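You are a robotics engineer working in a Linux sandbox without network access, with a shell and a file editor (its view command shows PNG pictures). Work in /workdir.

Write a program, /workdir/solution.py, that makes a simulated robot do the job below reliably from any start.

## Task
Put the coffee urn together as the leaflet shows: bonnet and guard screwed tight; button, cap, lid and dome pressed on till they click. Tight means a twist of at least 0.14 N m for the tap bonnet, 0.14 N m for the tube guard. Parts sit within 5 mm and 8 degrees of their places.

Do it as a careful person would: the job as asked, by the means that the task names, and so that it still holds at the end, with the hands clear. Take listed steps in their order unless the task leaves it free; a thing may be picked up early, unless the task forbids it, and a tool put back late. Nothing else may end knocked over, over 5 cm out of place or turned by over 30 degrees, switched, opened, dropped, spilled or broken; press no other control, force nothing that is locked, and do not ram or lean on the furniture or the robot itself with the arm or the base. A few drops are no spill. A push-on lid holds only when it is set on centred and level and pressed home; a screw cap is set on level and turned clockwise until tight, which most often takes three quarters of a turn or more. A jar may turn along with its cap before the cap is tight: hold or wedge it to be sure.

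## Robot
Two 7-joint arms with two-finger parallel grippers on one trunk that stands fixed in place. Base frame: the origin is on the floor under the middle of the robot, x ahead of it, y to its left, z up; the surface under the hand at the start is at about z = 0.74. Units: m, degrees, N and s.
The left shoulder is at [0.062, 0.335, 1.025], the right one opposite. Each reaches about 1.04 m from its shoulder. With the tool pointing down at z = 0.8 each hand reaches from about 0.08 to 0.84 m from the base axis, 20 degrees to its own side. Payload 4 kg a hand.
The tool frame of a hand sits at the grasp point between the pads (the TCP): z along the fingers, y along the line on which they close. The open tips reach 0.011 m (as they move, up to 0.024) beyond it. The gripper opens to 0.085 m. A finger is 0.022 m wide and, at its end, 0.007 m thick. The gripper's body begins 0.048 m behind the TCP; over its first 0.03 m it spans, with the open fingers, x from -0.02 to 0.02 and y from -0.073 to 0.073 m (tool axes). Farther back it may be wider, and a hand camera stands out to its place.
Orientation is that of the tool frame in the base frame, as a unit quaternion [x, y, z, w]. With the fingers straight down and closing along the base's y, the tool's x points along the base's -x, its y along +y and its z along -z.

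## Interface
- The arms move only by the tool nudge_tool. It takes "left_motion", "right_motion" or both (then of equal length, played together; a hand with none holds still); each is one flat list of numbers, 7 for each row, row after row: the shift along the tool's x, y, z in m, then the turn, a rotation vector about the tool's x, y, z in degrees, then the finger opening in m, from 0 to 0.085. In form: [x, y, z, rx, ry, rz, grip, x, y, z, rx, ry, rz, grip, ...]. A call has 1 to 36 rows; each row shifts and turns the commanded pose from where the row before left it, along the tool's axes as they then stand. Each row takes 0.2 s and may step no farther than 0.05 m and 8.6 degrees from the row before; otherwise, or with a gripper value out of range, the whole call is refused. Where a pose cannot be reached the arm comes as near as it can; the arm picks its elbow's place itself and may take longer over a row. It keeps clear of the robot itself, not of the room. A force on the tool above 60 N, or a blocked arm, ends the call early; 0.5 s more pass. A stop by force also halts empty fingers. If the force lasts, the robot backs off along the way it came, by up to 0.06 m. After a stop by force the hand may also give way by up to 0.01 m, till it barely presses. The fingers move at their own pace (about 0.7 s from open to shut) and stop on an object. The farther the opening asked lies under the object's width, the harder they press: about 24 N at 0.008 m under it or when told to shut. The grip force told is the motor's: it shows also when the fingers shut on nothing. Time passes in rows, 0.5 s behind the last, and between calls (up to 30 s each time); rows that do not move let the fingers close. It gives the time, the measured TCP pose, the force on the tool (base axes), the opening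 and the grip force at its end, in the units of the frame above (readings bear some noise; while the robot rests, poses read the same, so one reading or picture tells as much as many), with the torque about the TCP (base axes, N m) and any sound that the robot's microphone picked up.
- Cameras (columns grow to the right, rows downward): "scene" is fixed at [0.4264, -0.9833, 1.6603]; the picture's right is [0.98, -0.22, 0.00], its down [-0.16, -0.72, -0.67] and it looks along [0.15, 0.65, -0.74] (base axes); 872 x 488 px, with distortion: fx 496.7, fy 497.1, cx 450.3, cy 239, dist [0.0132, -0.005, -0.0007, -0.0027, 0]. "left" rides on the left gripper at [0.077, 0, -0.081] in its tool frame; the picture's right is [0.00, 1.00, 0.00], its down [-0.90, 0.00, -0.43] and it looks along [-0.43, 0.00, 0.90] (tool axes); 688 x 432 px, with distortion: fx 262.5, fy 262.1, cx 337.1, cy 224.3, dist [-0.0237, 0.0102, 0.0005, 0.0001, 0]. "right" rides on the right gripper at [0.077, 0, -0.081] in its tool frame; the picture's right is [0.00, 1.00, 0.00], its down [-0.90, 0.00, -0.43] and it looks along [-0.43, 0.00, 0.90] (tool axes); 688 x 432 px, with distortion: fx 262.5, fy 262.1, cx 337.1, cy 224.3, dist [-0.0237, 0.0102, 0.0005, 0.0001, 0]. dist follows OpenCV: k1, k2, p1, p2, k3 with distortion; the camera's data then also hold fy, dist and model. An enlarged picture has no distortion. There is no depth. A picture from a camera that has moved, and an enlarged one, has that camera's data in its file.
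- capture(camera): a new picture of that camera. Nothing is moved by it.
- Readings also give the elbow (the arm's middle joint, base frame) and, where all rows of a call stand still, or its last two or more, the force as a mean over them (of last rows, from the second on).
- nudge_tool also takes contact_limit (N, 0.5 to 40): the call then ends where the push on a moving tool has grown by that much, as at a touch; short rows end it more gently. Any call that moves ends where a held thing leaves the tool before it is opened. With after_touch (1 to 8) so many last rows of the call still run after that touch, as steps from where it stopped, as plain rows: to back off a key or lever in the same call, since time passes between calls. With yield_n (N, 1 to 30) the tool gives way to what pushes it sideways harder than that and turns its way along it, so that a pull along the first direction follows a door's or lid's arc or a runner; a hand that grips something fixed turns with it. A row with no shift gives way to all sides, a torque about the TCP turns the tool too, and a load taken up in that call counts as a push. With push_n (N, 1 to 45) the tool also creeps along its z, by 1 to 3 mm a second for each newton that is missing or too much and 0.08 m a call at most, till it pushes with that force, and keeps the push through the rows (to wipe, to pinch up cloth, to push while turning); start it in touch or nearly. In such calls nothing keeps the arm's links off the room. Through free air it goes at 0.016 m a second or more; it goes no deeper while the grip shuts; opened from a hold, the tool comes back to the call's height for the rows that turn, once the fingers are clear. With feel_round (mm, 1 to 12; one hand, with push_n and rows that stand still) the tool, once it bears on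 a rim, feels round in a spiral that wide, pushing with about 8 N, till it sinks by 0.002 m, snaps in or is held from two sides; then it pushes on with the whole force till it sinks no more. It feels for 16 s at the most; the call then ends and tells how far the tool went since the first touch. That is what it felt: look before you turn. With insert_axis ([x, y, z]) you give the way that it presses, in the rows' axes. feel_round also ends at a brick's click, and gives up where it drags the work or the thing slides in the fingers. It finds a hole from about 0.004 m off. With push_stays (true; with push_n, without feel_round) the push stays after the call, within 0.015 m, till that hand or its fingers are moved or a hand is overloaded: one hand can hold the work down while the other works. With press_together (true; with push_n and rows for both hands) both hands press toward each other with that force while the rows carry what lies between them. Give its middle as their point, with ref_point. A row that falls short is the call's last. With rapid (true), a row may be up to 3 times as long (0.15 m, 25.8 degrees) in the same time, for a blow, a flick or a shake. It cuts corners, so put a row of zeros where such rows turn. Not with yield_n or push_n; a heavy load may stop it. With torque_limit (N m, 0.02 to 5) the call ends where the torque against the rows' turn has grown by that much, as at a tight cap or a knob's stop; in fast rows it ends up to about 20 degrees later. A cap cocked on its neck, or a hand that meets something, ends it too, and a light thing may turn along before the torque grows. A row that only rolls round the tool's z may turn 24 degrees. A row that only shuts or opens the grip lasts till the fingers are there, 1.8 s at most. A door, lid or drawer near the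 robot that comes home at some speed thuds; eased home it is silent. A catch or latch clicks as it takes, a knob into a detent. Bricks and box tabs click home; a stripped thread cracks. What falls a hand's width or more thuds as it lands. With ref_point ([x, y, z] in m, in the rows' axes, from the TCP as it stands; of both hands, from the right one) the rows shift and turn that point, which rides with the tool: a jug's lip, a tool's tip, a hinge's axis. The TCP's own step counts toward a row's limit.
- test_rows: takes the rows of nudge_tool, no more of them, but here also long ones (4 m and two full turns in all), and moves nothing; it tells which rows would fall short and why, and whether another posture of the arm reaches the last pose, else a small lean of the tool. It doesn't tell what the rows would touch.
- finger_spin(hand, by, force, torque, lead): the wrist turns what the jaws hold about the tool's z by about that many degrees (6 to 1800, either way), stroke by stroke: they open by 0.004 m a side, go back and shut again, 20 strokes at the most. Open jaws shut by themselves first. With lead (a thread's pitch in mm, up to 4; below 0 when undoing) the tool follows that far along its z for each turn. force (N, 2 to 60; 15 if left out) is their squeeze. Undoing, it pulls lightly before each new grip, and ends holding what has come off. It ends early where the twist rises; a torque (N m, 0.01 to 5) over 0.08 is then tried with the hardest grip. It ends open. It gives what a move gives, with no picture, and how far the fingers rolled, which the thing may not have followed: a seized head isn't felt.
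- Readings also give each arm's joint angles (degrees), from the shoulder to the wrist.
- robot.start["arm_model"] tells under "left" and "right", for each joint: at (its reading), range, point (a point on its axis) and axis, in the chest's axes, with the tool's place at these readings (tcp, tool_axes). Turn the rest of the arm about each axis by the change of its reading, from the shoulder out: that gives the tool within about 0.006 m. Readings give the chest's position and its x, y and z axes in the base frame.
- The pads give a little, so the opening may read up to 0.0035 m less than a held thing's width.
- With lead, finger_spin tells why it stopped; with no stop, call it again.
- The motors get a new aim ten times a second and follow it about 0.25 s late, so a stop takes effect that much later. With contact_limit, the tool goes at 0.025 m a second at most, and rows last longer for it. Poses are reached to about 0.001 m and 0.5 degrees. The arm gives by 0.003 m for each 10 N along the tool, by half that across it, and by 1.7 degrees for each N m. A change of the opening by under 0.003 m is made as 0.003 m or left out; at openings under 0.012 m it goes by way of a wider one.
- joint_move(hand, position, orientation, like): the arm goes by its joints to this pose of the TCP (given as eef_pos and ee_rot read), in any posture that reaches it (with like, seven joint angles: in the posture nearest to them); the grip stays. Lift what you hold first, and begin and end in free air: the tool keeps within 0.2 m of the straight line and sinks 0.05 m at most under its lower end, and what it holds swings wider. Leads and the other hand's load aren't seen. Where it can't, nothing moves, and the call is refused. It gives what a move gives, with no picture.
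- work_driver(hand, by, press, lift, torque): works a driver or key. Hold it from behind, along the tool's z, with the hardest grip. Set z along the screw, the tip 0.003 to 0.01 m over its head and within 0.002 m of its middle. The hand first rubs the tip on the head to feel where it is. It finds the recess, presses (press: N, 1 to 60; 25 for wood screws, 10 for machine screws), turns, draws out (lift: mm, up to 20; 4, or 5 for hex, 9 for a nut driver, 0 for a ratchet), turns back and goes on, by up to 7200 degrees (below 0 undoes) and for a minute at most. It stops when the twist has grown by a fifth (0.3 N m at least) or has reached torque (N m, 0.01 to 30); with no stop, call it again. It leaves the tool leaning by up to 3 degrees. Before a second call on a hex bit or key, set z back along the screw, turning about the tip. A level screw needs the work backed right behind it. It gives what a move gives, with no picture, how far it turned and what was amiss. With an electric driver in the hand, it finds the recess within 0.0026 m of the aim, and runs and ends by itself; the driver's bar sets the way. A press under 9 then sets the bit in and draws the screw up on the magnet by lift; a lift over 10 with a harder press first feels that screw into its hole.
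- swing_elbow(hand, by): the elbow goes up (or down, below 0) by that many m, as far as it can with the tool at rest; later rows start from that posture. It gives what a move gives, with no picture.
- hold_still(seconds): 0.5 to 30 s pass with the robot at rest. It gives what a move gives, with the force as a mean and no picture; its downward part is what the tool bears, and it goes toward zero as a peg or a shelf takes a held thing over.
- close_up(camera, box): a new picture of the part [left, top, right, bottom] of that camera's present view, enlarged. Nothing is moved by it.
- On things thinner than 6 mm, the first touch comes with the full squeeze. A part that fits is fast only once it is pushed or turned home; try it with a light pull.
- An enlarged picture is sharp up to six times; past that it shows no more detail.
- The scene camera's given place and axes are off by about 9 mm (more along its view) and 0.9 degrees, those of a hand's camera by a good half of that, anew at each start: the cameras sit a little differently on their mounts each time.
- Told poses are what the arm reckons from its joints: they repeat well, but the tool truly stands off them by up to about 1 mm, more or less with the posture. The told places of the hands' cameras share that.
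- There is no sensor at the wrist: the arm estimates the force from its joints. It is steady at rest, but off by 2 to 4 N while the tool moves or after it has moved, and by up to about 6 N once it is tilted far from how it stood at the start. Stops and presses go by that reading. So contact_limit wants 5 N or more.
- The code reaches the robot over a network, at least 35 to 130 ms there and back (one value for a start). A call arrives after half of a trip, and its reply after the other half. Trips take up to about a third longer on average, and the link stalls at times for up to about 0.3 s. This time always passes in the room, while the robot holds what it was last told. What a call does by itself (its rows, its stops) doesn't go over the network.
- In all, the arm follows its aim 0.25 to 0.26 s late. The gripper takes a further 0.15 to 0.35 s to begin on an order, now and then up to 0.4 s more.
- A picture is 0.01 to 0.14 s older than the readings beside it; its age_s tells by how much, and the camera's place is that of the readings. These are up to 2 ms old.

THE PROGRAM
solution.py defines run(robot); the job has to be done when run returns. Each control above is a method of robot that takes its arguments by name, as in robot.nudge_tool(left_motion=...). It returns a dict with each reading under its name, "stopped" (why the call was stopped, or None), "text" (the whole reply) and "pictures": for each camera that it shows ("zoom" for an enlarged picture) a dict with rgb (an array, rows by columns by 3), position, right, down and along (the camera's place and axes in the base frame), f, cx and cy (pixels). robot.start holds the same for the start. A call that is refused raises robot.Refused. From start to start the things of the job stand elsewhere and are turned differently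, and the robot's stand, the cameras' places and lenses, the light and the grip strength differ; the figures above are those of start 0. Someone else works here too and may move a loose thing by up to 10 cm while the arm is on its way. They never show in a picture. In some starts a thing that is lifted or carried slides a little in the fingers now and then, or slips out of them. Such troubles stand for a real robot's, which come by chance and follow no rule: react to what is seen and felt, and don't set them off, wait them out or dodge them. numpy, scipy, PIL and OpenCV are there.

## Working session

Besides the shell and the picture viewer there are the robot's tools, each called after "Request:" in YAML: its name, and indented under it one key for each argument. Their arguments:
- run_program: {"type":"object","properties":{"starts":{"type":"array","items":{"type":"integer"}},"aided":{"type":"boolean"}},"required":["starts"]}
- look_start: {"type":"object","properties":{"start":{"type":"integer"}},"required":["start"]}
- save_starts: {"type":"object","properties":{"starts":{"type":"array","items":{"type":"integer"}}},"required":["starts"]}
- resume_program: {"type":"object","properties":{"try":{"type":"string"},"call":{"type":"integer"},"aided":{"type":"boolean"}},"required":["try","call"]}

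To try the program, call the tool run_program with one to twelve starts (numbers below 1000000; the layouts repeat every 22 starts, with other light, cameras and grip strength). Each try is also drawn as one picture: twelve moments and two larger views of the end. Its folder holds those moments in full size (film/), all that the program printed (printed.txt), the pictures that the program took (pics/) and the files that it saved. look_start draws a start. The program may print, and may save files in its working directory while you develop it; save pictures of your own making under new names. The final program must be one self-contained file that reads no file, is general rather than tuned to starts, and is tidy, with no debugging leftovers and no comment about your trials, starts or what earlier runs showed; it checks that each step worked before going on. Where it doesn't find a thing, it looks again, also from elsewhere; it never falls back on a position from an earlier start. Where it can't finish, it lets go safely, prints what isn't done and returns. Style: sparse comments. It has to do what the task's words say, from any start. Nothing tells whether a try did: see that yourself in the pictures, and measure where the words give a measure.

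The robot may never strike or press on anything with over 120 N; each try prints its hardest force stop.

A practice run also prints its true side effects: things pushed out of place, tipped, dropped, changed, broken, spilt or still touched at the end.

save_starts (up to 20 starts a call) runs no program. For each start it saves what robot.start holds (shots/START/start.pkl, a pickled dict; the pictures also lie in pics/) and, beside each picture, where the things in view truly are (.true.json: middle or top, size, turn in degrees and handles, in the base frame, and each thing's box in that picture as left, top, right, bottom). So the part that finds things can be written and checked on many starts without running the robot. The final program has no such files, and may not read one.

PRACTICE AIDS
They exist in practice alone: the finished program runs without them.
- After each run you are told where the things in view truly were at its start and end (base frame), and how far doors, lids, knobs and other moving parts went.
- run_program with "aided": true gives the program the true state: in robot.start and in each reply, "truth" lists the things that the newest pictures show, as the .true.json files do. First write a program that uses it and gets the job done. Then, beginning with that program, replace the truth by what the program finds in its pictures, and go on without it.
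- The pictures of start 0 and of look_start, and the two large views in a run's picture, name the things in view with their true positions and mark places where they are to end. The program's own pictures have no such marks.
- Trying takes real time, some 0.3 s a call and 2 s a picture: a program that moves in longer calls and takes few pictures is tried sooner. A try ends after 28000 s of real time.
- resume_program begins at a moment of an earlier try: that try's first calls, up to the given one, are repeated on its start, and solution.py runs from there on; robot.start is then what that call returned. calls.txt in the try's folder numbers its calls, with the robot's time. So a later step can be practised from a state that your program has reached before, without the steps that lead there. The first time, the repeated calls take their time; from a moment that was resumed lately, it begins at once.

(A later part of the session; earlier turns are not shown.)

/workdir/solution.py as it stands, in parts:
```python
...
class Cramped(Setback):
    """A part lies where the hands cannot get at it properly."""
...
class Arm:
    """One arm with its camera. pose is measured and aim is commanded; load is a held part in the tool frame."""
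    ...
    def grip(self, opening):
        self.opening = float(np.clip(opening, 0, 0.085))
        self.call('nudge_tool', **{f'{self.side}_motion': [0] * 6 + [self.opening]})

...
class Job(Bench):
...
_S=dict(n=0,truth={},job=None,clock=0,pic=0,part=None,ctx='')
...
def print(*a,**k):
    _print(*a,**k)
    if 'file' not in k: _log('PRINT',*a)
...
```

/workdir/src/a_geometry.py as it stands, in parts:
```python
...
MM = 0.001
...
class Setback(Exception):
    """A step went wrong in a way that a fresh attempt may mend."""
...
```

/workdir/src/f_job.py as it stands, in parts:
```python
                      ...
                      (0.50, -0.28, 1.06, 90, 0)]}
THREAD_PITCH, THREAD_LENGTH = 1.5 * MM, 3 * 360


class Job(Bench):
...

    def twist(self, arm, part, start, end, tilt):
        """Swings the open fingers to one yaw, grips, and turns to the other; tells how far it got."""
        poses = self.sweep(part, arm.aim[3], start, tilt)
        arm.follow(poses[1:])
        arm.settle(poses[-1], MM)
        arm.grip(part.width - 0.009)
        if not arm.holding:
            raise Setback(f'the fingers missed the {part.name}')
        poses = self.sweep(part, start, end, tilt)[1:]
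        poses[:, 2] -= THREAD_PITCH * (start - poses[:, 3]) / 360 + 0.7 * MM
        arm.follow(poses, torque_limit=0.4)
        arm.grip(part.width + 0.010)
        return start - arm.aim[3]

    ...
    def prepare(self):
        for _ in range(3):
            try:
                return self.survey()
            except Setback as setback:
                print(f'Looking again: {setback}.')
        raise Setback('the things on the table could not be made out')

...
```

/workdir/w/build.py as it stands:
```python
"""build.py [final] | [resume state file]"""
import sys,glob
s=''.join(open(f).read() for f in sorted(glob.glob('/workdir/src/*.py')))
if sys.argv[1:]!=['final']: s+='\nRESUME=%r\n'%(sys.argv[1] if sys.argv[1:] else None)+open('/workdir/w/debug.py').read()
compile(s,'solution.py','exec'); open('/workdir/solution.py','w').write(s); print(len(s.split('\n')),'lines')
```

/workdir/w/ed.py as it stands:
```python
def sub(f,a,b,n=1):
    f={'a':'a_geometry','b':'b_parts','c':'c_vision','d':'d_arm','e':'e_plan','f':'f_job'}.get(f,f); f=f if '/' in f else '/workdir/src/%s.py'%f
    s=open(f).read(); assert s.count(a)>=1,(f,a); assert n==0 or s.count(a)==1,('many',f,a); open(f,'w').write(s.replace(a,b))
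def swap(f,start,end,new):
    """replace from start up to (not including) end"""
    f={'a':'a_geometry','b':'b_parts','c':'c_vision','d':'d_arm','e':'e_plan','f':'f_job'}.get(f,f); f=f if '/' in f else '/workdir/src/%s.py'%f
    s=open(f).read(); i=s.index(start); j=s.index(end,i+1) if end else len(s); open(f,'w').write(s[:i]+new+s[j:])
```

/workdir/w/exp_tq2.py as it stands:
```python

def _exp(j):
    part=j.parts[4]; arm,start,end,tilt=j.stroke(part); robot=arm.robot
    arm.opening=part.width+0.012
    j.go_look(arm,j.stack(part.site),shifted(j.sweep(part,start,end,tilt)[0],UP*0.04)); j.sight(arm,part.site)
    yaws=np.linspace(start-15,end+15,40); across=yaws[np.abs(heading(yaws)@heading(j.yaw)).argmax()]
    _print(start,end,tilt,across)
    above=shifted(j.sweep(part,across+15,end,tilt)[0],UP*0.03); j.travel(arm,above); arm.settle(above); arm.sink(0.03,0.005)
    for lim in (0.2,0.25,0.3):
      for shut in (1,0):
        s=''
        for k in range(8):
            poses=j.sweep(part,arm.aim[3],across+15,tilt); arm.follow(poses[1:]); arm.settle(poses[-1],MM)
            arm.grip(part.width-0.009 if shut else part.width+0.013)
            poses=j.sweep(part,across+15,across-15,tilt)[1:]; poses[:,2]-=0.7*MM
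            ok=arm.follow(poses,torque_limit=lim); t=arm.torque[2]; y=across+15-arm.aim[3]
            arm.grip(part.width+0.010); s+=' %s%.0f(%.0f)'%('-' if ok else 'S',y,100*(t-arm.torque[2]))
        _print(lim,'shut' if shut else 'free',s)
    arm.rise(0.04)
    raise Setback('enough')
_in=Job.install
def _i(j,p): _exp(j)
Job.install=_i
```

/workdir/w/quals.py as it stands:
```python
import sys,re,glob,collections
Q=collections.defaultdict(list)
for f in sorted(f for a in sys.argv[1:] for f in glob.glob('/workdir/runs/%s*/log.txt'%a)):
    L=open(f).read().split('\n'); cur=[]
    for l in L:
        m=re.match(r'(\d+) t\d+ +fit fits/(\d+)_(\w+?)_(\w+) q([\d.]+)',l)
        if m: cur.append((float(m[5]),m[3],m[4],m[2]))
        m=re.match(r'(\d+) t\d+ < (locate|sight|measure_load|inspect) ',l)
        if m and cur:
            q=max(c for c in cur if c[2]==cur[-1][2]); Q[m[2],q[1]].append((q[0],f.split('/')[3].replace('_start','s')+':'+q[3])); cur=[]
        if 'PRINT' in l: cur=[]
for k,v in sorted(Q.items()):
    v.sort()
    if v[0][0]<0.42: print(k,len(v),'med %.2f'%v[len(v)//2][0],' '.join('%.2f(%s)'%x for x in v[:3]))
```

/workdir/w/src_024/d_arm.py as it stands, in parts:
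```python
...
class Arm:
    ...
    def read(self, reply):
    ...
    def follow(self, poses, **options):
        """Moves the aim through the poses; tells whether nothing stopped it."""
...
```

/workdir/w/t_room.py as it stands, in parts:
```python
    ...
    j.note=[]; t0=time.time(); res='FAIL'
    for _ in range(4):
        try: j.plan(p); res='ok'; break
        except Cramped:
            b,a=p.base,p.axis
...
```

Request:
resume_program:
  try: "027_start52"
  call: 339
  aided: true

```text
start 52: the program ran to its end; ended at 829 s after 207 calls; force stops 0; side effects: none; picture: runs/030_start52/film.png
truly, at the start (base frame, m): urn body middle [0.623, -0.081, 0.842], turned -98.0 degrees; tap plunger middle [0.494, 0.108, 0.765], turned 49.0 degrees; sight tube middle [0.607, -0.352, 0.787], turned -92.0 degrees; pump stem middle [0.782, -0.393, 0.804], turned 174.0 degrees; spacer sleeve middle [0.588, -0.449, 0.75], turned -82.0 degrees; coffee basket middle [0.715, 0.138, 0.76], turned 104.0 degrees; spreader plate middle [0.801, 0.346, 0.749], turned -133.0 degrees; tap bonnet middle [0.547, -0.303, 0.747], turned -88.0 degrees; tap button middle [0.695, -0.49, 0.749], turned 148.0 degrees; tube guard middle [0.712, -0.313, 0.752], turned 27.0 degrees; guard cap middle [0.435, -0.12, 0.747], turned -23.0 degrees; urn lid middle [0.474, 0.322, 0.76], turned 130.0 degrees; lid dome middle [0.426, 0.064, 0.754], turned -39.0 degrees; tube holder middle [0.607, -0.352, 0.751], turned -92.0 degrees
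truly, at the end (base frame, m): urn body middle [0.617, -0.081, 0.842], turned -99.0 degrees; sight tube middle [0.56, -0.071, 0.878], turned -102.0 degrees; pump stem middle [0.782, -0.393, 0.804], turned 174.0 degrees; spacer sleeve middle [0.59, -0.449, 0.75], turned -81.0 degrees; coffee basket middle [0.715, 0.138, 0.76], turned 104.0 degrees; spreader plate middle [0.801, 0.346, 0.749], turned -133.0 degrees; tap bonnet middle [0.5, -0.062, 0.843], turned -69.0 degrees; tap button middle [0.5, -0.062, 0.867], turned -161.0 degrees; tube guard middle [0.559, -0.072, 0.88], turned -78.0 degrees; guard cap middle [0.435, -0.12, 0.747], turned -23.0 degrees; urn lid middle [0.474, 0.322, 0.76], turned 130.0 degrees; lid dome middle [0.426, 0.064, 0.754], turned -39.0 degrees; tube holder middle [0.607, -0.352, 0.751], turned -92.0 degrees
95.41074732852917 -92.08925267147083 5 -8.43540651762467
0.2 shut  S10(-7) S9(-10) S14(-2) S14(-9) S9(-6) S8(-16) S9(-12) S11(-2)
0.2 free  -30(3) -30(-2) -30(0) -30(1) -30(1) -30(1) -30(-1) -30(-6)
0.25 shut  S10(-12) S11(-4) -30(9) S10(-8) S11(-7) S12(-1) S12(9) S12(-6)
0.25 free  -30(0) -30(2) -30(0) -30(2) -30(-1) -30(-4) -30(4) -30(-5)
0.3 shut  -30(4) S11(-10) -30(7) S9(-15) -30(10) -30(9) -30(8) -30(10)
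0.3 free  -30(0) -30(13) -30(9) -30(-4) -30(5) -30(-3) -30(14) -30(1)
Stopping: enough.
Not done: cap, stem, sleeve, basket, spreader, lid, dome.
calls 207, robot time 829, cpu 1, mem 148 MB
```

```bash
cd /workdir && python3 w/build.py /workdir/runs/027_start49/state_335.pkl && cat w/exp_tq2.py >> solution.py
```

```text
1815 lines
```

Request:
resume_program:
  try: "027_start49"
  call: 335
  aided: true

```text
start 49: the program ran to its end; ended at 823 s after 217 calls; force stops 0; side effects: none; picture: runs/031_start49/film.png
truly, at the start (base frame, m): urn body middle [0.62, -0.09, 0.842], turned 94.0 degrees; tap plunger middle [0.542, -0.329, 0.765], turned 26.0 degrees; sight tube middle [0.542, -0.409, 0.787], turned -93.0 degrees; pump stem middle [0.406, -0.103, 0.804], turned -109.0 degrees; spacer sleeve middle [0.684, -0.4, 0.75], turned 133.0 degrees; coffee basket middle [0.63, 0.135, 0.76], turned -122.0 degrees; spreader plate middle [0.666, 0.332, 0.749], turned 14.0 degrees; tap bonnet middle [0.475, -0.258, 0.747], turned 10.0 degrees; tap button middle [0.681, -0.477, 0.749], turned 141.0 degrees; tube guard middle [0.646, -0.344, 0.752], turned -95.0 degrees; guard cap middle [0.416, -0.196, 0.747], turned -68.0 degrees; urn lid middle [0.414, 0.317, 0.76], turned 141.0 degrees; lid dome middle [0.435, 0.057, 0.754], turned -10.0 degrees; tube holder middle [0.542, -0.409, 0.751], turned -93.0 degrees
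truly, at the end (base frame, m): urn body middle [0.624, -0.088, 0.842], turned 92.0 degrees; sight tube middle [0.683, -0.086, 0.878], turned -19.0 degrees; pump stem middle [0.406, -0.103, 0.804], turned -109.0 degrees; spacer sleeve middle [0.684, -0.4, 0.75], turned 133.0 degrees; coffee basket middle [0.63, 0.135, 0.76], turned -122.0 degrees; spreader plate middle [0.666, 0.332, 0.749], turned 14.0 degrees; tap bonnet middle [0.743, -0.083, 0.843], turned -87.0 degrees; tap button middle [0.743, -0.083, 0.867], turned 143.0 degrees; tube guard middle [0.683, -0.086, 0.88], turned -127.0 degrees; guard cap middle [0.416, -0.196, 0.747], turned -68.0 degrees; urn lid middle [0.414, 0.317, 0.76], turned 141.0 degrees; lid dome middle [0.435, 0.057, 0.754], turned -10.0 degrees; tube holder middle [0.542, -0.409, 0.751], turned -93.0 degrees
119.55604080741756 -67.94395919258244 5 3.594502345879107
0.2 shut  S14(-7) S14(0) S12(-1) S14(6) S12(-9) S15(2) S9(-8) -30(-4)
0.2 free  -30(-2) -30(-8) -30(0) -30(0) -30(0) -30(0) -30(6) -30(2)
0.25 shut  -30(12) S15(5) -30(2) S12(-2) S19(-5) -30(12) S11(-6) -30(-3)
0.25 free  -30(-1) -30(-4) -30(2) -30(2) -30(-4) -30(-1) -30(-3) -30(0)
0.3 shut  -30(14) -30(6) S15(-1) -30(3) -30(-5) -30(11) -30(8) -30(13)
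0.3 free  -30(4) -30(3) -30(4) -30(0) -30(0) -30(-2) -30(0) -30(5)
Stopping: enough.
Not done: cap, stem, sleeve, basket, spreader, lid, dome.
calls 217, robot time 824, cpu 2, mem 133 MB
```

```bash
cd /workdir && python3 - <<'EOF'
exec(open('/workdir/w/ed.py').read())
sub('f',"""    def twist(self, arm, part, start, end, tilt):
        \"\"\"Swings the open fingers to one yaw, grips, and turns to the other; tells how far it got.\"\"\"""",
"""    def twist(self, arm, part, start, end, tilt, torque=0.4):
        \"\"\"Swings the open fingers to one yaw, grips, and turns to the other or this torque; tells how far it got.\"\"\"""")
sub('f',"arm.follow(poses, torque_limit=0.4)","arm.follow(poses, torque_limit=torque)")
sub('f',"""            for _ in range(4):
                self.twist(arm, part, across + 15, across - 15, tilt)
""","""            for _ in range(3):
                self.twist(arm, part, across + 15, across - 15, tilt)
            if all(self.twist(arm, part, across + 15, across - 15, tilt, TIGHT) > 25 for _ in range(8)):
                raise Setback(f'the {part.name} does not come tight')
""")
sub('f',"THREAD_PITCH, THREAD_LENGTH = 1.5 * MM, 3 * 360\n","THREAD_PITCH, THREAD_LENGTH = 1.5 * MM, 3 * 360\nTIGHT = 0.2  # N m, with a margin for the coarse torque reading\n")
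EOF
python3 w/build.py; grep -n "make_room" runs/027*/log.txt | head; python3 w/slips.py 027; python3 w/quals.py 027 | tail -12; grep MARGIN runs/027*/log.txt | cut -c1-220
```

```text
1818 lines
027_start40 spreader after 0s, 0 mm across, 0 up; landed 38 from hand, 366 from urn, tilt 0
027_start40 spreader after 0s, 0 mm across, 0 up; landed 3 from hand, 369 from urn, tilt 0
027_start49 sleeve after 0s, 0 mm across, 0 up; landed 20 from hand, 348 from urn, tilt 90
027_start49 sleeve after 0s, 0 mm across, 0 up; landed 139 from hand, 367 from urn, tilt 0
027_start52 guard after 0s, 0 mm across, 0 up; landed 34 from hand, 376 from urn, tilt 92
('sight', 'spreader') 8 med 0.43 0.36(027s40:064) 0.37(027s53:058) 0.40(027s52:064)
runs/027_start40/log.txt:37 t54 MARGIN urn err [ 2. -0.] -1.0  guard 21/5(stem 30) e10| leaf [ 2. -2.]
runs/027_start49/log.txt:34 t41 MARGIN urn err [ 0.1 -1.3] 1.0  leaf [ 1. -1.]
runs/027_start50/log.txt:35 t44 MARGIN urn err [2.9 2.5] 0.0  leaf [3. 3.]
runs/027_start51/log.txt:34 t44 MARGIN urn err [-1.1 -3.2] 1.0  lid 37/22(basket 8) e2| leaf [ -3. -13.]
runs/027_start52/log.txt:34 t42 MARGIN urn err [ 1.7 -1.6] -1.0  lid 33/22(basket 11) e1| leaf [2. 0.]
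runs/027_start53/log.txt:34 t42 MARGIN urn err [ 0.  -2.9] -2.0  leaf [ 8. -0.]
runs/027_start54/log.txt:34 t42 MARGIN urn err [2.2 1.8] 0.0  leaf [ 9. -2.]
runs/027_start55/log.txt:34 t41 MARGIN urn err [ 2. -0.] 1.0  sleev 7/3(tube 25) e1| lid 34/20(basket 12) e2| leaf [-0. -0.]
```

```bash
cd /workdir && cat > w/exp_force.py <<'EOF'

import random as _r
_mode={}
def _m(p): return _mode.setdefault(p.name,_r.choice(['room','room','drop','drop','none']))
_pl=Job.plan
def _plan(j,p):
    if _m(p)=='room': _mode[p.name]='none'; print('FORCE room',p.name); raise Cramped('forced')
    return _pl(j,p)
Job.plan=_plan
_sk=Arm.sink
def _sink(a,*x,**k):
    if _S['ctx']=='insert' and a.load and _m(a.part)=='drop':
        _mode[a.part.name]='none'; print('FORCE drop',a.part.name); o=a.opening; a.grip(a.width+0.004); a.grip(o)
    return _sk(a,*x,**k)
Arm.sink=_sink
EOF
python3 w/build.py && cat w/exp_force.py >> solution.py
```

```text
1818 lines
```

Request:
run_program:
  starts: [56,57,58,59,60,61,62,63]
  aided: true

```text
start 56: the program ran to its end; ended at 1509 s after 1000 calls; force stops 0; side effects: none; picture: runs/032_start56/film.png
truly, at the start (base frame, m): urn body middle [0.657, -0.13, 0.842], turned -86.0 degrees; tap plunger middle [0.532, -0.468, 0.765], turned -112.0 degrees; sight tube middle [0.689, -0.427, 0.787], turned -94.0 degrees; pump stem middle [0.709, -0.311, 0.804], turned 4.0 degrees; spacer sleeve middle [0.437, -0.364, 0.75], turned -106.0 degrees; coffee basket middle [0.717, 0.135, 0.76], turned -22.0 degrees; spreader plate middle [0.824, 0.312, 0.749], turned -120.0 degrees; tap bonnet middle [0.528, 0.038, 0.747], turned 177.0 degrees; tap button middle [0.463, -0.538, 0.749], turned 6.0 degrees; tube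 guard middle [0.536, -0.34, 0.752], turned 134.0 degrees; guard cap middle [0.598, -0.49, 0.747], turned -19.0 degrees; urn lid middle [0.519, 0.294, 0.76], turned -143.0 degrees; lid dome middle [0.461, -0.112, 0.754], turned -127.0 degrees; tube holder middle [0.689, -0.427, 0.751], turned -94.0 degrees; leaflet middle [0.863, -0.468, 0.873], turned -91.0 degrees
truly, at the end (base frame, m): urn body middle [0.655, -0.131, 0.842], turned -86.0 degrees; tap plunger middle [0.537, -0.141, 0.843], turned -65.0 degrees; sight tube middle [0.597, -0.137, 0.878], turned -79.0 degrees; pump stem middle [0.708, -0.128, 0.872], turned -5.0 degrees; spacer sleeve middle [0.709, -0.127, 0.871], turned -160.0 degrees; coffee basket middle [0.708, -0.128, 0.901], turned -43.0 degrees; spreader plate middle [0.708, -0.127, 0.93], turned -103.0 degrees; tap bonnet middle [0.537, -0.141, 0.843], turned 180.0 degrees; tap button middle [0.537, -0.141, 0.867], turned 56.0 degrees; tube guard middle [0.597, -0.136, 0.88], turned 92.0 degrees; guard cap middle [0.597, -0.136, 0.924], turned 12.0 degrees; urn lid middle [0.708, -0.127, 0.959], turned 156.0 degrees; lid dome middle [0.461, -0.112, 0.754], turned -127.0 degrees
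FORCE drop plunger
Trying again: the plunger slipped out of the fingers.
FORCE room guard
FORCE drop cap
Trying again: the cap slipped out of the fingers.
FORCE drop stem
Trying again: the stem slipped out of the fingers.
FORCE room sleeve
FORCE drop basket
Trying again: the basket slipped out of the fingers.
FORCE drop spreader
Trying again: the spreader slipped out of the fingers.
FORCE drop lid
Trying again: the right hand falls short of its place.
Trying again: the lid slipped out of the fingers.
Trying again: the lid is not to be seen.
Trying again: the lid is not to be seen.
Trying again: the lid is not to be seen.
Trying again: the lid is not to be seen.
Trying again: the lid is not to be seen.
Trying again: the lid is not to be seen.
Trying again: the lid is not to be seen.
Trying again: the lid is not to be seen.
Trying again: the lid is not to be seen.
Trying again: the lid is not to be seen.
Stopping: the lid could not be fitted.
Not done: lid, dome.
calls 1000, robot time 1508, cpu 87, mem 377 MB

start 57: the program ran to its end; ended at 1192 s after 792 calls; force stops 0; side effects: none; picture: runs/032_start57/film.png
truly, at the start (base frame, m): urn body middle [0.667, -0.174, 0.842], turned -170.0 degrees; tap plunger middle [0.403, -0.562, 0.765], turned -106.0 degrees; sight tube middle [0.605, -0.477, 0.787], turned -65.0 degrees; pump stem middle [0.698, -0.409, 0.804], turned 19.0 degrees; spacer sleeve middle [0.423, -0.234, 0.75], turned -29.0 degrees; coffee basket middle [0.746, 0.085, 0.76], turned -83.0 degrees; spreader plate middle [0.724, 0.296, 0.749], turned 112.0 degrees; tap bonnet middle [0.577, -0.357, 0.747], turned -17.0 degrees; tap button middle [0.692, -0.476, 0.749], turned -159.0 degrees; tube guard middle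 [0.486, -0.4, 0.752], turned 18.0 degrees; guard cap middle [0.47, -0.271, 0.747], turned 90.0 degrees; urn lid middle [0.484, 0.149, 0.76], turned -126.0 degrees; lid dome middle [0.42, -0.028, 0.754], turned -164.0 degrees; tube holder middle [0.605, -0.477, 0.751], turned -65.0 degrees
truly, at the end (base frame, m): urn body middle [0.667, -0.171, 0.842], turned -171.0 degrees; tap plunger middle [0.649, -0.054, 0.843], turned -50.0 degrees; sight tube middle [0.658, -0.113, 0.878], turned 20.0 degrees; pump stem middle [0.674, -0.223, 0.872], turned 29.0 degrees; spacer sleeve middle [0.675, -0.223, 0.871], turned 78.0 degrees; coffee basket middle [0.674, -0.223, 0.901], turned -46.0 degrees; spreader plate middle [0.674, -0.223, 0.93], turned 8.0 degrees; tap bonnet middle [0.649, -0.053, 0.843], turned 105.0 degrees; tap button middle [0.649, -0.054, 0.867], turned -92.0 degrees; tube guard middle [0.658, -0.113, 0.88], turned 103.0 degrees; guard cap middle [0.658, -0.113, 0.924], turned 174.0 degrees; urn lid middle [0.675, -0.223, 0.958], turned -156.0 degrees; lid dome middle [0.675, -0.223, 0.983], turned -99.0 degrees; tube holder middle [0.605, -0.477, 0.751], turned -65.0 degrees
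FORCE room plunger
Trying again: the plunger slipped out of the fingers.
FORCE room bonnet
FORCE room sight tube
FORCE room guard
Trying again: the guard is not where it was.
FORCE room cap
FORCE drop stem
Trying again: the stem slipped out of the fingers.
FORCE room basket
FORCE drop spreader
Trying again: the spreader slipped out of the fingers.
FORCE drop lid
Trying again: the lid does not click.
FORCE drop dome
Trying again: the dome slipped out of the fingers.
The urn is together.
calls 792, robot time 1192, cpu 92, mem 388 MB

start 58: the program ran to its end; ended at 1188 s after 753 calls; force stops 0; side effects: none; picture: runs/032_start58/film.png
truly, at the start (base frame, m): urn body middle [0.589, -0.233, 0.842], turned 178.0 degrees; tap plunger middle [0.602, -0.416, 0.765], turned -31.0 degrees; sight tube middle [0.511, -0.411, 0.787], turned -78.0 degrees; pump stem middle [0.37, -0.376, 0.804], turned -133.0 degrees; spacer sleeve middle [0.618, -0.53, 0.75], turned -44.0 degrees; coffee basket middle [0.795, -0.041, 0.76], turned 98.0 degrees; spreader plate middle [0.831, 0.195, 0.749], turned -57.0 degrees; tap bonnet middle [0.677, -0.408, 0.747], turned -74.0 degrees; tap button middle [0.383, -0.232, 0.749], turned -16.0 degrees; tube guard middle [0.596, -0.604, 0.752], turned 91.0 degrees; guard cap middle [0.507, -0.551, 0.747], turned -113.0 degrees; urn lid middle [0.492, 0.179, 0.76], turned -105.0 degrees; lid dome middle [0.482, 0.015, 0.754], turned 110.0 degrees; tube holder middle [0.511, -0.411, 0.751], turned -78.0 degrees
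truly, at the end (base frame, m): urn body middle [0.583, -0.224, 0.842], turned 180.0 degrees; sight tube middle [0.584, -0.165, 0.878], turned 86.0 degrees; pump stem middle [0.583, -0.277, 0.872], turned -100.0 degrees; spacer sleeve middle [0.583, -0.278, 0.871], turned 5.0 degrees; coffee basket middle [0.584, -0.278, 0.901], turned 37.0 degrees; spreader plate middle [0.583, -0.277, 0.93], turned 164.0 degrees; tap bonnet middle [0.584, -0.105, 0.843], turned -17.0 degrees; tap button middle [0.584, -0.105, 0.867], turned 6.0 degrees; tube guard middle [0.583, -0.165, 0.88], turned 131.0 degrees; guard cap middle [0.583, -0.165, 0.924], turned -34.0 degrees; urn lid middle [0.583, -0.277, 0.958], turned -149.0 degrees; lid dome middle [0.583, -0.277, 0.983], turned 77.0 degrees; tube holder middle [0.511, -0.411, 0.751], turned -78.0 degrees
FORCE room plunger
Trying again: the plunger slipped out of the fingers.
FORCE room button
FORCE room sight tube
FORCE room guard
FORCE drop cap
Trying again: the cap slipped out of the fingers.
FORCE room stem
FORCE room sleeve
Trying again: the spreader slipped out of the fingers.
FORCE drop spreader
Trying again: the spreader slipped out of the fingers.
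FORCE room lid
FORCE room dome
The urn is together.
calls 753, robot time 1188, cpu 89, mem 379 MB

start 59: the program ran to its end; ended at 1125 s after 699 calls; force stops 0; side effects: none; picture: runs/032_start59/film.png
truly, at the start (base frame, m): urn body middle [0.646, -0.146, 0.842], turned -91.0 degrees; tap plunger middle [0.437, -0.199, 0.765], turned -66.0 degrees; sight tube middle [0.568, -0.392, 0.787], turned -72.0 degrees; pump stem middle [0.587, -0.314, 0.804], turned -164.0 degrees; spacer sleeve middle [0.48, -0.449, 0.75], turned -36.0 degrees; coffee basket middle [0.528, 0.061, 0.76], turned -123.0 degrees; spreader plate middle [0.726, 0.262, 0.749], turned 100.0 degrees; tap bonnet middle [0.697, -0.555, 0.747], turned -20.0 degrees; tap button middle [0.721, -0.373, 0.749], turned 123.0 degrees; tube guard middle [0.437, -0.282, 0.752], turned 115.0 degrees; guard cap middle [0.369, -0.15, 0.747], turned 125.0 degrees; urn lid middle [0.486, 0.299, 0.76], turned 103.0 degrees; lid dome middle [0.392, 0.001, 0.754], turned -155.0 degrees; tube holder middle [0.568, -0.392, 0.751], turned -72.0 degrees
truly, at the end (base frame, m): urn body middle [0.643, -0.15, 0.842], turned -93.0 degrees; tap plunger middle [0.524, -0.144, 0.843], turned -41.0 degrees; sight tube middle [0.584, -0.147, 0.878], turned -60.0 degrees; pump stem middle [0.696, -0.153, 0.872], turned 166.0 degrees; spacer sleeve middle [0.696, -0.153, 0.871], turned -97.0 degrees; coffee basket middle [0.696, -0.153, 0.901], turned -141.0 degrees; spreader plate middle [0.696, -0.152, 0.93], turned 104.0 degrees; tap bonnet middle [0.524, -0.144, 0.843], turned -24.0 degrees; tap button middle [0.524, -0.144, 0.867], turned 140.0 degrees; tube guard middle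 [0.584, -0.147, 0.88], turned 51.0 degrees; guard cap middle [0.584, -0.147, 0.924], turned 141.0 degrees; urn lid middle [0.696, -0.153, 0.958], turned 25.0 degrees; lid dome middle [0.696, -0.153, 0.983], turned 63.0 degrees; tube holder middle [0.568, -0.392, 0.751], turned -72.0 degrees
FORCE room plunger
FORCE room button
FORCE room sight tube
FORCE room guard
FORCE room cap
FORCE drop stem
Trying again: the stem slipped out of the fingers.
FORCE room sleeve
FORCE room basket
FORCE room spreader
Trying again: no hand can get at the spreader.
FORCE room lid
Trying again: no hand can get at the lid.
FORCE room dome
The urn is together.
calls 699, robot time 1125, cpu 80, mem 380 MB

start 60: the program ran to its end; ended at 1642 s after 1153 calls; force stops 0; side effects: none; picture: runs/032_start60/film.png
truly, at the start (base frame, m): urn body middle [0.612, -0.005, 0.842], turned -89.0 degrees; tap plunger middle [0.661, -0.313, 0.765], turned 174.0 degrees; sight tube middle [0.6, -0.33, 0.787], turned -69.0 degrees; pump stem middle [0.775, -0.167, 0.804], turned 67.0 degrees; spacer sleeve middle [0.448, -0.306, 0.75], turned 75.0 degrees; coffee basket middle [0.664, 0.204, 0.76], turned -11.0 degrees; spreader plate middle [0.765, 0.405, 0.749], turned -101.0 degrees; tap bonnet middle [0.528, -0.33, 0.747], turned 10.0 degrees; tap button middle [0.694, -0.157, 0.749], turned 67.0 degrees; tube guard middle [0.414, -0.181, 0.752], turned 39.0 degrees; guard cap middle [0.758, -0.266, 0.747], turned -118.0 degrees; urn lid middle [0.553, 0.406, 0.76], turned 48.0 degrees; lid dome middle [0.544, 0.166, 0.754], turned 128.0 degrees; tube holder middle [0.6, -0.33, 0.751], turned -69.0 degrees
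truly, at the end (base frame, m): urn body middle [0.621, 0.003, 0.842], turned -99.0 degrees; tap plunger middle [0.504, 0.022, 0.843], turned -158.0 degrees; sight tube middle [0.564, 0.013, 0.878], turned -51.0 degrees; spacer sleeve middle [0.675, -0.006, 0.871], turned -110.0 degrees; coffee basket middle [0.675, -0.006, 0.901], turned 57.0 degrees; spreader plate middle [0.674, -0.006, 0.93], turned -82.0 degrees; tap bonnet middle [0.504, 0.023, 0.843], turned 35.0 degrees; tap button middle [0.504, 0.022, 0.867], turned 45.0 degrees; tube guard middle [0.564, 0.013, 0.88], turned 55.0 degrees; guard cap middle [0.564, 0.013, 0.924], turned -168.0 degrees; urn lid middle [0.674, -0.006, 0.959], turned 73.0 degrees; lid dome middle [0.544, 0.166, 0.754], turned 128.0 degrees; tube holder middle [0.6, -0.33, 0.751], turned -69.0 degrees
FORCE drop plunger
Trying again: the plunger slipped out of the fingers.
FORCE drop bonnet
Trying again: the bonnet slipped out of the fingers.
Trying again: the button slipped out of the fingers.
FORCE drop button
Trying again: the button slipped out of the fingers.
FORCE drop guard
Trying again: the guard slipped out of the fingers.
FORCE room cap
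FORCE room stem
Trying again: the stem slipped out of the fingers.
FORCE drop sleeve
Trying again: the sleeve slipped out of the fingers.
FORCE drop basket
Trying again: the basket slipped out of the fingers.
FORCE drop spreader
Trying again: the spreader slipped out of the fingers.
FORCE drop lid
Trying again: the lid slipped out of the fingers.
Trying again: the lid slipped out of the fingers.
Trying again: the lid is not to be seen.
Trying again: the lid is not to be seen.
Trying again: the lid is not to be seen.
Trying again: the lid is not to be seen.
Trying again: the lid is not to be seen.
Trying again: the lid is not to be seen.
Trying again: the lid is not to be seen.
Trying again: the lid is not to be seen.
Trying again: the lid is not to be seen.
Trying again: the lid is not to be seen.
Stopping: the lid could not be fitted.
Not done: lid, dome.
calls 1153, robot time 1642, cpu 122, mem 384 MB

start 61: the program ran to its end; ended at 1262 s after 816 calls; force stops 0; side effects: none; picture: runs/032_start61/film.png
truly, at the start (base frame, m): urn body middle [0.737, -0.173, 0.842], turned 84.0 degrees; tap plunger middle [0.579, -0.635, 0.765], turned 145.0 degrees; sight tube middle [0.566, -0.436, 0.787], turned -106.0 degrees; pump stem middle [0.695, -0.349, 0.804], turned 84.0 degrees; spacer sleeve middle [0.537, -0.269, 0.75], turned 138.0 degrees; coffee basket middle [0.493, -0.033, 0.76], turned 0.0 degrees; spreader plate middle [0.737, 0.109, 0.749], turned 101.0 degrees; tap bonnet middle [0.497, -0.331, 0.747], turned -57.0 degrees; tap button middle [0.73, -0.53, 0.749], turned -113.0 degrees; tube guard middle [0.561, -0.54, 0.752], turned -122.0 degrees; guard cap middle [0.49, -0.483, 0.747], turned -113.0 degrees;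 urn lid middle [0.503, 0.195, 0.76], turned -26.0 degrees; lid dome middle [0.541, -0.203, 0.754], turned 11.0 degrees; tube holder middle [0.566, -0.436, 0.751], turned -106.0 degrees
truly, at the end (base frame, m): urn body middle [0.715, -0.175, 0.842], turned 82.0 degrees; sight tube middle [0.785, -0.193, 0.882], turned -144.0 degrees; pump stem middle [0.695, -0.349, 0.804], turned 84.0 degrees; spacer sleeve middle [0.537, -0.269, 0.75], turned 138.0 degrees; coffee basket middle [0.493, -0.033, 0.76], turned 0.0 degrees; spreader plate middle [0.737, 0.109, 0.749], turned 101.0 degrees; tap bonnet middle [0.832, -0.192, 0.843], turned -131.0 degrees; tap button middle [0.831, -0.192, 0.867], turned -140.0 degrees; tube guard middle [0.786, -0.196, 0.885], turned -76.0 degrees; guard cap middle [0.49, -0.483, 0.747], turned -113.0 degrees; urn lid middle [0.503, 0.195, 0.76], turned -26.0 degrees; lid dome middle [0.541, -0.203, 0.754], turned 11.0 degrees; tube holder middle [0.566, -0.436, 0.751], turned -106.0 degrees
FORCE drop bonnet
Trying again: the bonnet slipped out of the fingers.
FORCE room button
FORCE drop sight tube
FORCE drop guard
Trying again: the guard slipped out of the fingers.
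Trying again: no hand can get at the guard.
Trying again: the guard is not where it was.
Trying again: the guard is not where it was.
Trying again: no hand can get at the guard.
Trying again: the guard is not where it was.
Trying again: the guard is not where it was.
Trying again: the guard is not where it was.
Trying again: the guard is not where it was.
Trying again: the guard is not where it was.
Trying again: the guard is not where it was.
Trying again: the guard is not where it was.
Stopping: the guard could not be fitted.
Not done: guard, cap, stem, sleeve, basket, spreader, lid, dome.
calls 816, robot time 1262, cpu 158, mem 379 MB

start 62: the program ran to its end; ended at 1764 s after 1286 calls; force stops 0; side effects: none; picture: runs/032_start62/film.png
truly, at the start (base frame, m): urn body middle [0.63, -0.15, 0.842], turned -90.0 degrees; tap plunger middle [0.518, -0.45, 0.765], turned -5.0 degrees; sight tube middle [0.716, -0.397, 0.787], turned -117.0 degrees; pump stem middle [0.613, -0.369, 0.804], turned -93.0 degrees; spacer sleeve middle [0.754, -0.322, 0.75], turned 34.0 degrees; coffee basket middle [0.73, 0.061, 0.76], turned -173.0 degrees; spreader plate middle [0.759, 0.246, 0.749], turned -78.0 degrees; tap bonnet middle [0.597, -0.292, 0.747], turned -49.0 degrees; tap button middle [0.567, -0.541, 0.749], turned -140.0 degrees; tube guard middle [0.45, -0.514, 0.752], turned 153.0 degrees; guard cap middle [0.709, -0.507, 0.747], turned 149.0 degrees; urn lid middle [0.503, 0.104, 0.76], turned -31.0 degrees; lid dome middle [0.437, -0.247, 0.754], turned -5.0 degrees
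truly, at the end (base frame, m): urn body middle [0.622, -0.154, 0.842], turned -91.0 degrees; tap plunger middle [0.504, -0.152, 0.843], turned 47.0 degrees; sight tube middle [0.564, -0.153, 0.878], turned 15.0 degrees; pump stem middle [0.675, -0.156, 0.872], turned -33.0 degrees; spacer sleeve middle [0.675, -0.155, 0.871], turned 7.0 degrees; coffee basket middle [0.675, -0.155, 0.901], turned 171.0 degrees; spreader plate middle [0.759, 0.246, 0.749], turned -78.0 degrees; tap bonnet middle [0.504, -0.152, 0.843], turned 13.0 degrees; tap button middle [0.504, -0.152, 0.867], turned -108.0 degrees; tube guard middle [0.564, -0.153, 0.88], turned -74.0 degrees; guard cap middle [0.564, -0.153, 0.924], turned -172.0 degrees; urn lid middle [0.503, 0.104, 0.76], turned -31.0 degrees; lid dome middle [0.437, -0.247, 0.754], turned -5.0 degrees
FORCE drop plunger
Trying again: the plunger slipped out of the fingers.
FORCE drop bonnet
Trying again: the bonnet slipped out of the fingers.
FORCE room button
Trying again: the button is not where it was.
FORCE drop sight tube
Trying again: the right hand falls short of its place.
FORCE room guard
FORCE drop cap
Trying again: the cap slipped out of the fingers.
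FORCE room stem
FORCE room sleeve
FORCE drop basket
Trying again: the basket slipped out of the fingers.
Trying again: the basket is not to be seen.
Trying again: the basket is not to be seen.
Trying again: the basket is not to be seen.
Trying again: the basket is not to be seen.
Trying again: the basket is not to be seen.
Trying again: the basket is not to be seen.
Trying again: the basket is not to be seen.
Trying again: the basket is not to be seen.
Trying again: the basket is not to be seen.
Trying again: the basket is not to be seen.
Trying again: the basket is not to be seen.
Stopping: the basket could not be fitted.
Not done: basket, spreader, lid, dome.
calls 1286, robot time 1764, cpu 125, mem 392 MB

start 63: the program ran to its end; ended at 283 s after 174 calls; force stops 0; side effects: none; picture: runs/032_start63/film.png
truly, at the start (base frame, m): urn body middle [0.613, -0.151, 0.842], turned 84.0 degrees; tap plunger middle [0.833, -0.207, 0.765], turned 72.0 degrees; sight tube middle [0.669, -0.523, 0.787], turned -100.0 degrees; pump stem middle [0.648, -0.612, 0.804], turned 111.0 degrees; spacer sleeve middle [0.583, -0.342, 0.75], turned -13.0 degrees; coffee basket middle [0.762, 0.061, 0.76], turned -94.0 degrees; spreader plate middle [0.749, 0.264, 0.749], turned -34.0 degrees; tap bonnet middle [0.665, -0.392, 0.747], turned -90.0 degrees; tap button middle [0.508, -0.298, 0.749], turned 134.0 degrees; tube guard middle [0.78, -0.436, 0.752], turned 128.0 degrees; guard cap middle [0.5, -0.546, 0.747], turned 124.0 degrees; urn lid middle [0.544, 0.159, 0.76], turned -83.0 degrees; lid dome middle [0.521, -0.368, 0.754], turned -113.0 degrees; tube holder middle [0.669, -0.523, 0.751], turned -100.0 degrees
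truly, at the end (base frame, m): urn body middle [0.613, -0.151, 0.842], turned 84.0 degrees; tap plunger middle [0.526, 0.03, 0.748], turned 66.0 degrees; sight tube middle [0.669, -0.523, 0.787], turned -100.0 degrees; pump stem middle [0.648, -0.612, 0.804], turned 111.0 degrees; spacer sleeve middle [0.583, -0.342, 0.75], turned -13.0 degrees; coffee basket middle [0.762, 0.061, 0.76], turned -94.0 degrees; spreader plate middle [0.749, 0.264, 0.749], turned -34.0 degrees; tap bonnet middle [0.665, -0.392, 0.747], turned -90.0 degrees; tap button middle [0.508, -0.298, 0.749], turned 134.0 degrees; tube guard middle [0.78, -0.436, 0.752], turned 128.0 degrees; guard cap middle [0.5, -0.546, 0.747], turned 124.0 degrees; urn lid middle [0.544, 0.159, 0.76], turned -83.0 degrees; lid dome middle [0.521, -0.368, 0.754], turned -113.0 degrees
Trying again: the plunger slipped out of the fingers.
Trying again: the fingers missed the plunger.
Trying again: the fingers missed the plunger.
Trying again: the fingers missed the plunger.
Trying again: the fingers missed the plunger.
Trying again: the fingers missed the plunger.
Trying again: the fingers missed the plunger.
Trying again: the fingers missed the plunger.
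Trying again: the fingers missed the plunger.
Trying again: the fingers missed the plunger.
Trying again: the fingers missed the plunger.
Trying again: the fingers missed the plunger.
Stopping: the plunger could not be fitted.
Not done: plunger, bonnet, button, sight tube, guard, cap, stem, sleeve, basket, spreader, lid, dome.
calls 174, robot time 283, cpu 61, mem 376 MB
```

```bash
cd /workdir && sed -n 36,150p runs/032_start63/log.txt | cut -c1-170
```

```text
39 t77 < locate err [-0.1  2.   0. ] tilt 0.0/0 cpu0.1
40 t78     . r  1  [ 829.5 -206.    97.6] [ 9.5 19.9] F [0.3 0.5 1. ] Tz-0.08 T7-0.05 w19.1   
41 t81     . r  9 c6 [ 829.8 -206.3   55.4] [ 9.5 19.9] F [1.2 1.1 1.3] Tz0.19 T7+0.28 w19.1   
42 t82     . r  1  [ 828.8 -206.    56.4] [ 9.5 19.9] F [-0.1  0.6  1.6] Tz-0.02 T7+0.07 w6.6   
43 t83     . r  4  [ 829.  -206.    96.9] [ 9.6 19.9] F [0.3 1.2 0. ] Tz-0.14 T7-0.04 w6.6 b40.5  
43 t83 > insert right plunger 
44 t85     . r  3  [ 828.7 -206.2  156.2] [ 9.5 19.8] F [1.3 0.  0. ] Tz-0.02 T7+0.01 w6.6 b99.8  
45 t86     . r  6  [ 750.3 -179.3  182.8] [23.2 20. ] F [ 2.   0.2 -0.1] Tz-0.11 T7-0.11 w0.0 b126.4 q4,47,-11 heard: thud | stopped in row 5 (right hand): the held thing
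46 t87     . r  1  [ 750.7 -179.1  182.9] [23.2 20. ] F [1.7 0.6 0.7] Tz-0.07 T7-0.05 w16.8   
46 t87 PRINT Trying again: the plunger slipped out of the fingers.
46 t87 > search plunger
47 t89     . r  5  [ 730.9 -162.   224. ] [-6.8 14.9] F [-0.3  0.1  1.1] Tz0.12 T7+0.19 w16.8  q16,47,0 
48 t90     . r  5  [ 711.8 -145.1  265.8] [-37.1  10.1] F [ 1.1  0.4 -0.3] Tz-0.03 T7+0.03 w16.8  q21,52,7 
50 t92     . r  6  [ 682.7 -193.7  255.4] [-2.3 17.5] F [0.7 1.  1.4] Tz-0.02 T7+0.06 w16.8  q14,35,0 
51 t94     . r  6  [ 653.2 -242.4  243.6] [32.8 25.3] F [0.  1.  0.4] Tz-0.13 T7-0.04 w16.8  q-11,29,-20 
53 t96     . r  4  [ 696.1 -269.   242.8] [57.7 25. ] F [0.5 0.8 0.5] Tz-0.09 T7-0.09 w16.8   
54 t97     . r swing  b0.03584218063721466 [ 696.1 -269.6  243.3] [57.9 24.9] F [0.6 0.9 0.9] Tz-0.06 T7-0.07 w16.8  q-11,40,-13 right hand out of reach, approached as fa
55 t98     . r  4  [ 738.9 -296.5  243.2] [82.7 24.9] F [0.5 0.1 0.8] Tz0.08 T7+0.04 w16.8   
56 t98 < search err [1.8 2.4 0. ] tilt 90.0/90 cpu2.0
56 t98 > pick plunger
56 t98 > plan plunger
56 t98 < plan right [15. 20.] [ 540. -435.    8.] [-90.  20.] cpu0.9
57 t103     . r  5  [ 777.4 -245.   156. ] [48.8 22.4] F [0.6 0.7 0.7] Tz-0.09 T7-0.09 w19.9  q-3,54,-8 
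58 t105     . r  5  [ 816.4 -194.8   69. ] [14.9 19.9] F [0.5 1.7 0.7] Tz-0.13 T7+0.02 w19.9  q12,62,8 
58 t105 > locate right plunger
59 t105   fit fits/002_plunger_locate q0.19 shift [-12.8  -1.5  -0. ] turn 0.0
59 t105   fit fits/003_plunger_locate q0.53 shift [-1.   0.2  0.3] turn 1.3
59 t105   fit fits/004_plunger_locate q0.21 shift [-8.9 -0.2  0. ] turn 0.0
59 t105 < locate err [0.8 2.6 0. ] tilt 90.0/90 cpu1.4
59 t105 > plan plunger
59 t105 > make_room plunger
60 t109     . r  3  [ 832.9 -187.5   68.9] [ 1.2 22.6] F [0.8 2.1 1.5] Tz-0.12 T7+0.13 w25.0   
60 t109 > locate right plunger
61 t109   fit fits/005_plunger_locate q0.18 shift [-9.3 -1.4  0. ] turn 0.0
61 t109   fit fits/006_plunger_locate q0.57 shift [0.2 0.1 0.5] turn 1.7
61 t109   fit fits/007_plunger_locate q0.17 shift [-4.8 -2.5  0.1] turn 0.0
61 t109 < locate err [1.  2.7 0. ] tilt 90.0/90 cpu1.4
62 t111     . r  1  [ 832.8 -187.6   68.9] [ 1.2 22.6] F [0.4 2.  0.9] Tz-0.03 T7+0.17 w25.0   
63 t113     . r  9 c6 [ 833.2 -187.3   28.9] [ 1.2 22.6] F [ 0.2  1.4 -0.1] Tz0.11 T7+0.27 w25.0   
64 t115     . r  1  [ 833.  -187.9   28.6] [ 1.2 22.6] F [0.7 1.8 0.5] Tz-0.02 T7+0.16 w16.0   
65 t116     . r  4  [ 834.  -188.    69.2] [ 1.2 22.6] F [-0.1  0.9 -0.5] Tz-0.04 T7+0.05 w16.0 b48.6  
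66 t119     . r  10  [707.7  -8.8 166. ] [-13.8  10.4] F [0.3 0.8 1.1] Tz-0.07 T7-0.03 w16.0 b150.1 q35,61,23 
67 t121     . r  7  [552.7  53.4 138. ] [-33.   13.4] F [0.9 0.6 0.6] Tz0.00 T7+0.07 w16.0 b120.8 q58,50,30 
68 t123     . r  4  [516.4  22.1  58.8] [-28.9  22.6] F [1.2 0.5 0.2] Tz0.10 T7+0.22 w16.0 b38.2  
69 t124     . r swing  b0.043251617431428344 [516.4  22.5  58.8] [-28.9  22.6] F [0.6 1.1 1.5] Tz-0.05 T7+0.10 w16.0 b38.2 q58,49,16 right hand out of reach, approached a
70 t126     . r  5 c6 [516.6  22.9  34.4] [-28.9  22.8] F [0.7 1.4 0.3] Tz0.04 T7+0.21 w16.0 b13.8  
71 t128     . r  11 c6 [516.2  22.6  28.9] [-28.9  22.6] F [0.8 1.9 2.2] Tz0.02 T7+0.19 w16.0 b8.3  stopped in row 8 (right hand): the force on the tool changed by as muc
72 t129     . r  1  [516.1  22.8  30. ] [-28.9  22.6] F [1.1 2.1 1.1] Tz-0.10 T7+0.08 w16.0 b9.4  
72 t129 > let_go right
73 t130     . r  1  [516.1  22.9  30. ] [-28.9  22.6] F [1.1 2.2 1.2] Tz-0.09 T7+0.09 w26.5 b9.4  
74 t131     . r  4  [516.2  22.6  70.2] [-28.9  22.6] F [1.4 1.8 0.9] Tz-0.12 T7+0.07 w26.5   
74 t131 > pick plunger
74 t131 > plan plunger
74 t131 < plan right [-21.9  10. ] [ 540. -435.    8.] [-90.  10.] cpu1.0
75 t134     . r  3  [503.5  29.   68.1] [-21.9  10.2] F [0.5 0.  0.1] Tz0.06 T7+0.08 w19.1   
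75 t134 > locate right plunger
76 t134   fit fits/008_plunger_locate q0.15 shift [12.   2.5 -0. ] turn 0.0
76 t134   fit fits/009_plunger_locate q0.54 shift [0.9 0.8 0.2] turn 0.6
76 t134   fit fits/010_plunger_locate q0.20 shift [-1.1  1.8 -0. ] turn 0.0
76 t134 < locate err [1.7 1.5 0.3] tilt 90.0/90 cpu1.5
77 t136     . r  1  [504.1  30.1  68.3] [-23.9  10.2] F [0.2 0.5 1.7] Tz0.06 T7+0.11 w19.1   
78 t138     . r  2  [504.3  29.6  67.3] [-23.9  10.2] F [0.3 0.4 1.5] Tz-0.06 T7-0.01 w19.1   
79 t138     . r  2  [504.1  29.5  67.7] [-23.9  10.2] F [0.4 0.8 0.4] Tz-0.01 T7+0.04 w19.1   
80 t139     . r  2  [502.7  29.6  68. ] [-23.9  10.2] F [0.7 1.8 1.5] Tz0.02 T7+0.08 w19.1   
81 t140     . r  2  [503.8  29.5  67.9] [-23.9  10.2] F [0.9 0.5 1.3] Tz0.00 T7+0.07 w19.1   
82 t143     . r  9 c6 [503.6  29.4  28.1] [-23.9  10.2] F [0.7 0.4 1.3] Tz0.00 T7+0.03 w19.1   
83 t144     . r  1  [503.5  29.3  27.8] [-23.9  10.1] F [ 0.5 -0.4  0.8] Tz0.02 T7+0.04 w15.6   
84 t145     . r  1  [503.4  29.3  27.8] [-23.9  10.1] F [ 0.5 -0.5  0.7] Tz0.02 T7+0.04 w18.7   
85 t146     . r  4  [503.7  29.7  67.6] [-23.6  10.2] F [-0.9 -0.2 -0.1] Tz-0.12 T7-0.08 w18.7   
85 t146 PRINT Trying again: the fingers missed the plunger.
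85 t146 > pick plunger
85 t146 > plan plunger
85 t146 < plan right [-23.9  10. ] [ 540. -435.    8.] [-90.  10.] cpu1.0
86 t149     . r  1  [503.6  29.6  67.4] [-23.8  10.2] F [-0.9 -0.2 -0.1] Tz-0.10 T7-0.06 w18.7   
86 t149 > locate right plunger
87 t149   fit fits/011_plunger_locate q0.17 shift [ 8.2 -8.1 -0.1] turn 0.0
87 t149   fit fits/012_plunger_locate q0.55 shift [0.5 1.1 0.3] turn 0.5
87 t149   fit fits/013_plunger_locate q0.23 shift [-1.8  1.9 -0.1] turn 0.0
87 t149 < locate err [1.2 1.7 0.3] tilt 90.0/90 cpu1.7
88 t151     . r  1  [504.   30.4  67.5] [-23.8  10.1] F [0.4 0.5 0.9] Tz0.01 T7+0.05 w18.7   
89 t153     . r  9 c6 [503.4  30.4  27. ] [-23.9  10.1] F [-0.2  0.4  2.3] Tz0.01 T7+0.07 w18.7   
90 t155     . r  1  [503.7  30.8  27.3] [-23.9  10.1] F [0.  0.7 1.1] Tz-0.06 T7-0.02 w15.6   
91 t156     . r  1  [503.8  30.9  27.4] [-23.9  10.1] F [0.  0.8 1.1] Tz-0.06 T7-0.02 w18.7   
92 t157     . r  4  [503.7  31.1  67.6] [-23.9  10.1] F [1.2 0.4 0.1] Tz-0.11 T7-0.05 w18.7   
92 t157 PRINT Trying again: the fingers missed the plunger.
92 t157 > pick plunger
92 t157 > plan plunger
92 t157 < plan right [-23.7  10. ] [ 522.3 -477.7    8. ] [45. 10.] cpu1.0
93 t159     . r  1  [503.7  31.1  67.2] [-23.9  10.1] F [1.2 0.5 0.2] Tz-0.14 T7-0.08 w18.7   
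93 t159 > locate right plunger
94 t159   fit fits/014_plunger_locate q0.19 shift [ 8.2 -8.1 -0.1] turn 0.0
94 t159   fit fits/015_plunger_locate q0.57 shift [0.4 1.1 0.2] turn 0.6
94 t159   fit fits/016_plunger_locate q0.24 shift [-1.8  2.  -0. ] turn 0.0
94 t159 < locate err [0.6 1.8 0.3] tilt 90.0/90 cpu1.6
95 t162     . r  1  [504.2  32.   67.3] [-23.9  10.1] F [1.  0.5 1.1] Tz-0.12 T7-0.08 w18.3   
96 t164     . r  9 c6 [503.5  32.2  26.7] [-23.9  10.1] F [0.8 0.4 0.1] Tz0.09 T7+0.12 w18.3   
97 t165     . r  2  [504.9  32.1  28.8] [-23.9  10.1] F [0.3 0.5 1.4] Tz0.17 T7+0.21 w18.7   
98 t166     . r  1  [504.5  31.2  27.9] [-23.9  10.1] F [0.3 1.3 0.8] Tz0.16 T7+0.20 w15.6   
99 t168     . r  1  [504.6  31.4  28. ] [-23.9  10.1] F [0.3 1.3 0.7] Tz0.17 T7+0.21 w18.7   
100 t169     . r  4  [504.5  31.6  67.8] [-23.9  10.1] F [1.1 1.4 0.7] Tz0.00 T7+0.07 w18.7   
100 t169 PRINT Trying again: the fingers missed the plunger.
100 t169 > pick plunger
100 t169 > plan plunger
100 t169 < plan right [-23.8  20. ] [ 540. -435.    8.] [-90.  20.] cpu1.1
101 t171     . r  2  [500.9  33.   68.9] [-24.   19.8] F [ 1.   0.4 -0.2] Tz0.01 T7+0.08 w18.7   
101 t171 > locate right plunger
102 t171   fit fits/017_plunger_locate q0.19 shift [-10.9   5.6   0. ] turn 0.0
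102 t171   fit fits/018_plunger_locate q0.54 shift [0.2 0.8 0.4] turn 0.1
102 t171   fit fits/019_plunger_locate q0.21 shift [-7.7  2.7  0.2] turn 0.0
102 t171 < locate err [0.8 1.6 0.3] tilt 90.0/90 cpu1.5
103 t174     . r  1  [501.4  34.   68.8] [-23.4  19.9] F [0.7 1.2 1.1] Tz-0.13 T7-0.03 w18.7   
104 t176     . r  9 c6 [501.6  34.1  28.6] [-23.4  19.9] F [1.6 1.5 1.6] Tz-0.07 T7+0.07 w18.7   
105 t177     . r  1  [501.6  34.2  28.8] [-23.4  19.9] F [0.9 1.4 1.1] Tz-0.07 T7+0.08 w15.6   
106 t178     . r  1  [501.6  34.2  28.8] [-23.4  19.9] F [1.  1.4 0.6] Tz-0.06 T7+0.08 w18.7   
107 t180     . r  4  [501.4  33.8  69. ] [-23.4  19.9] F [0.8 1.6 1.1] Tz-0.19 T7-0.03 w18.7   
```

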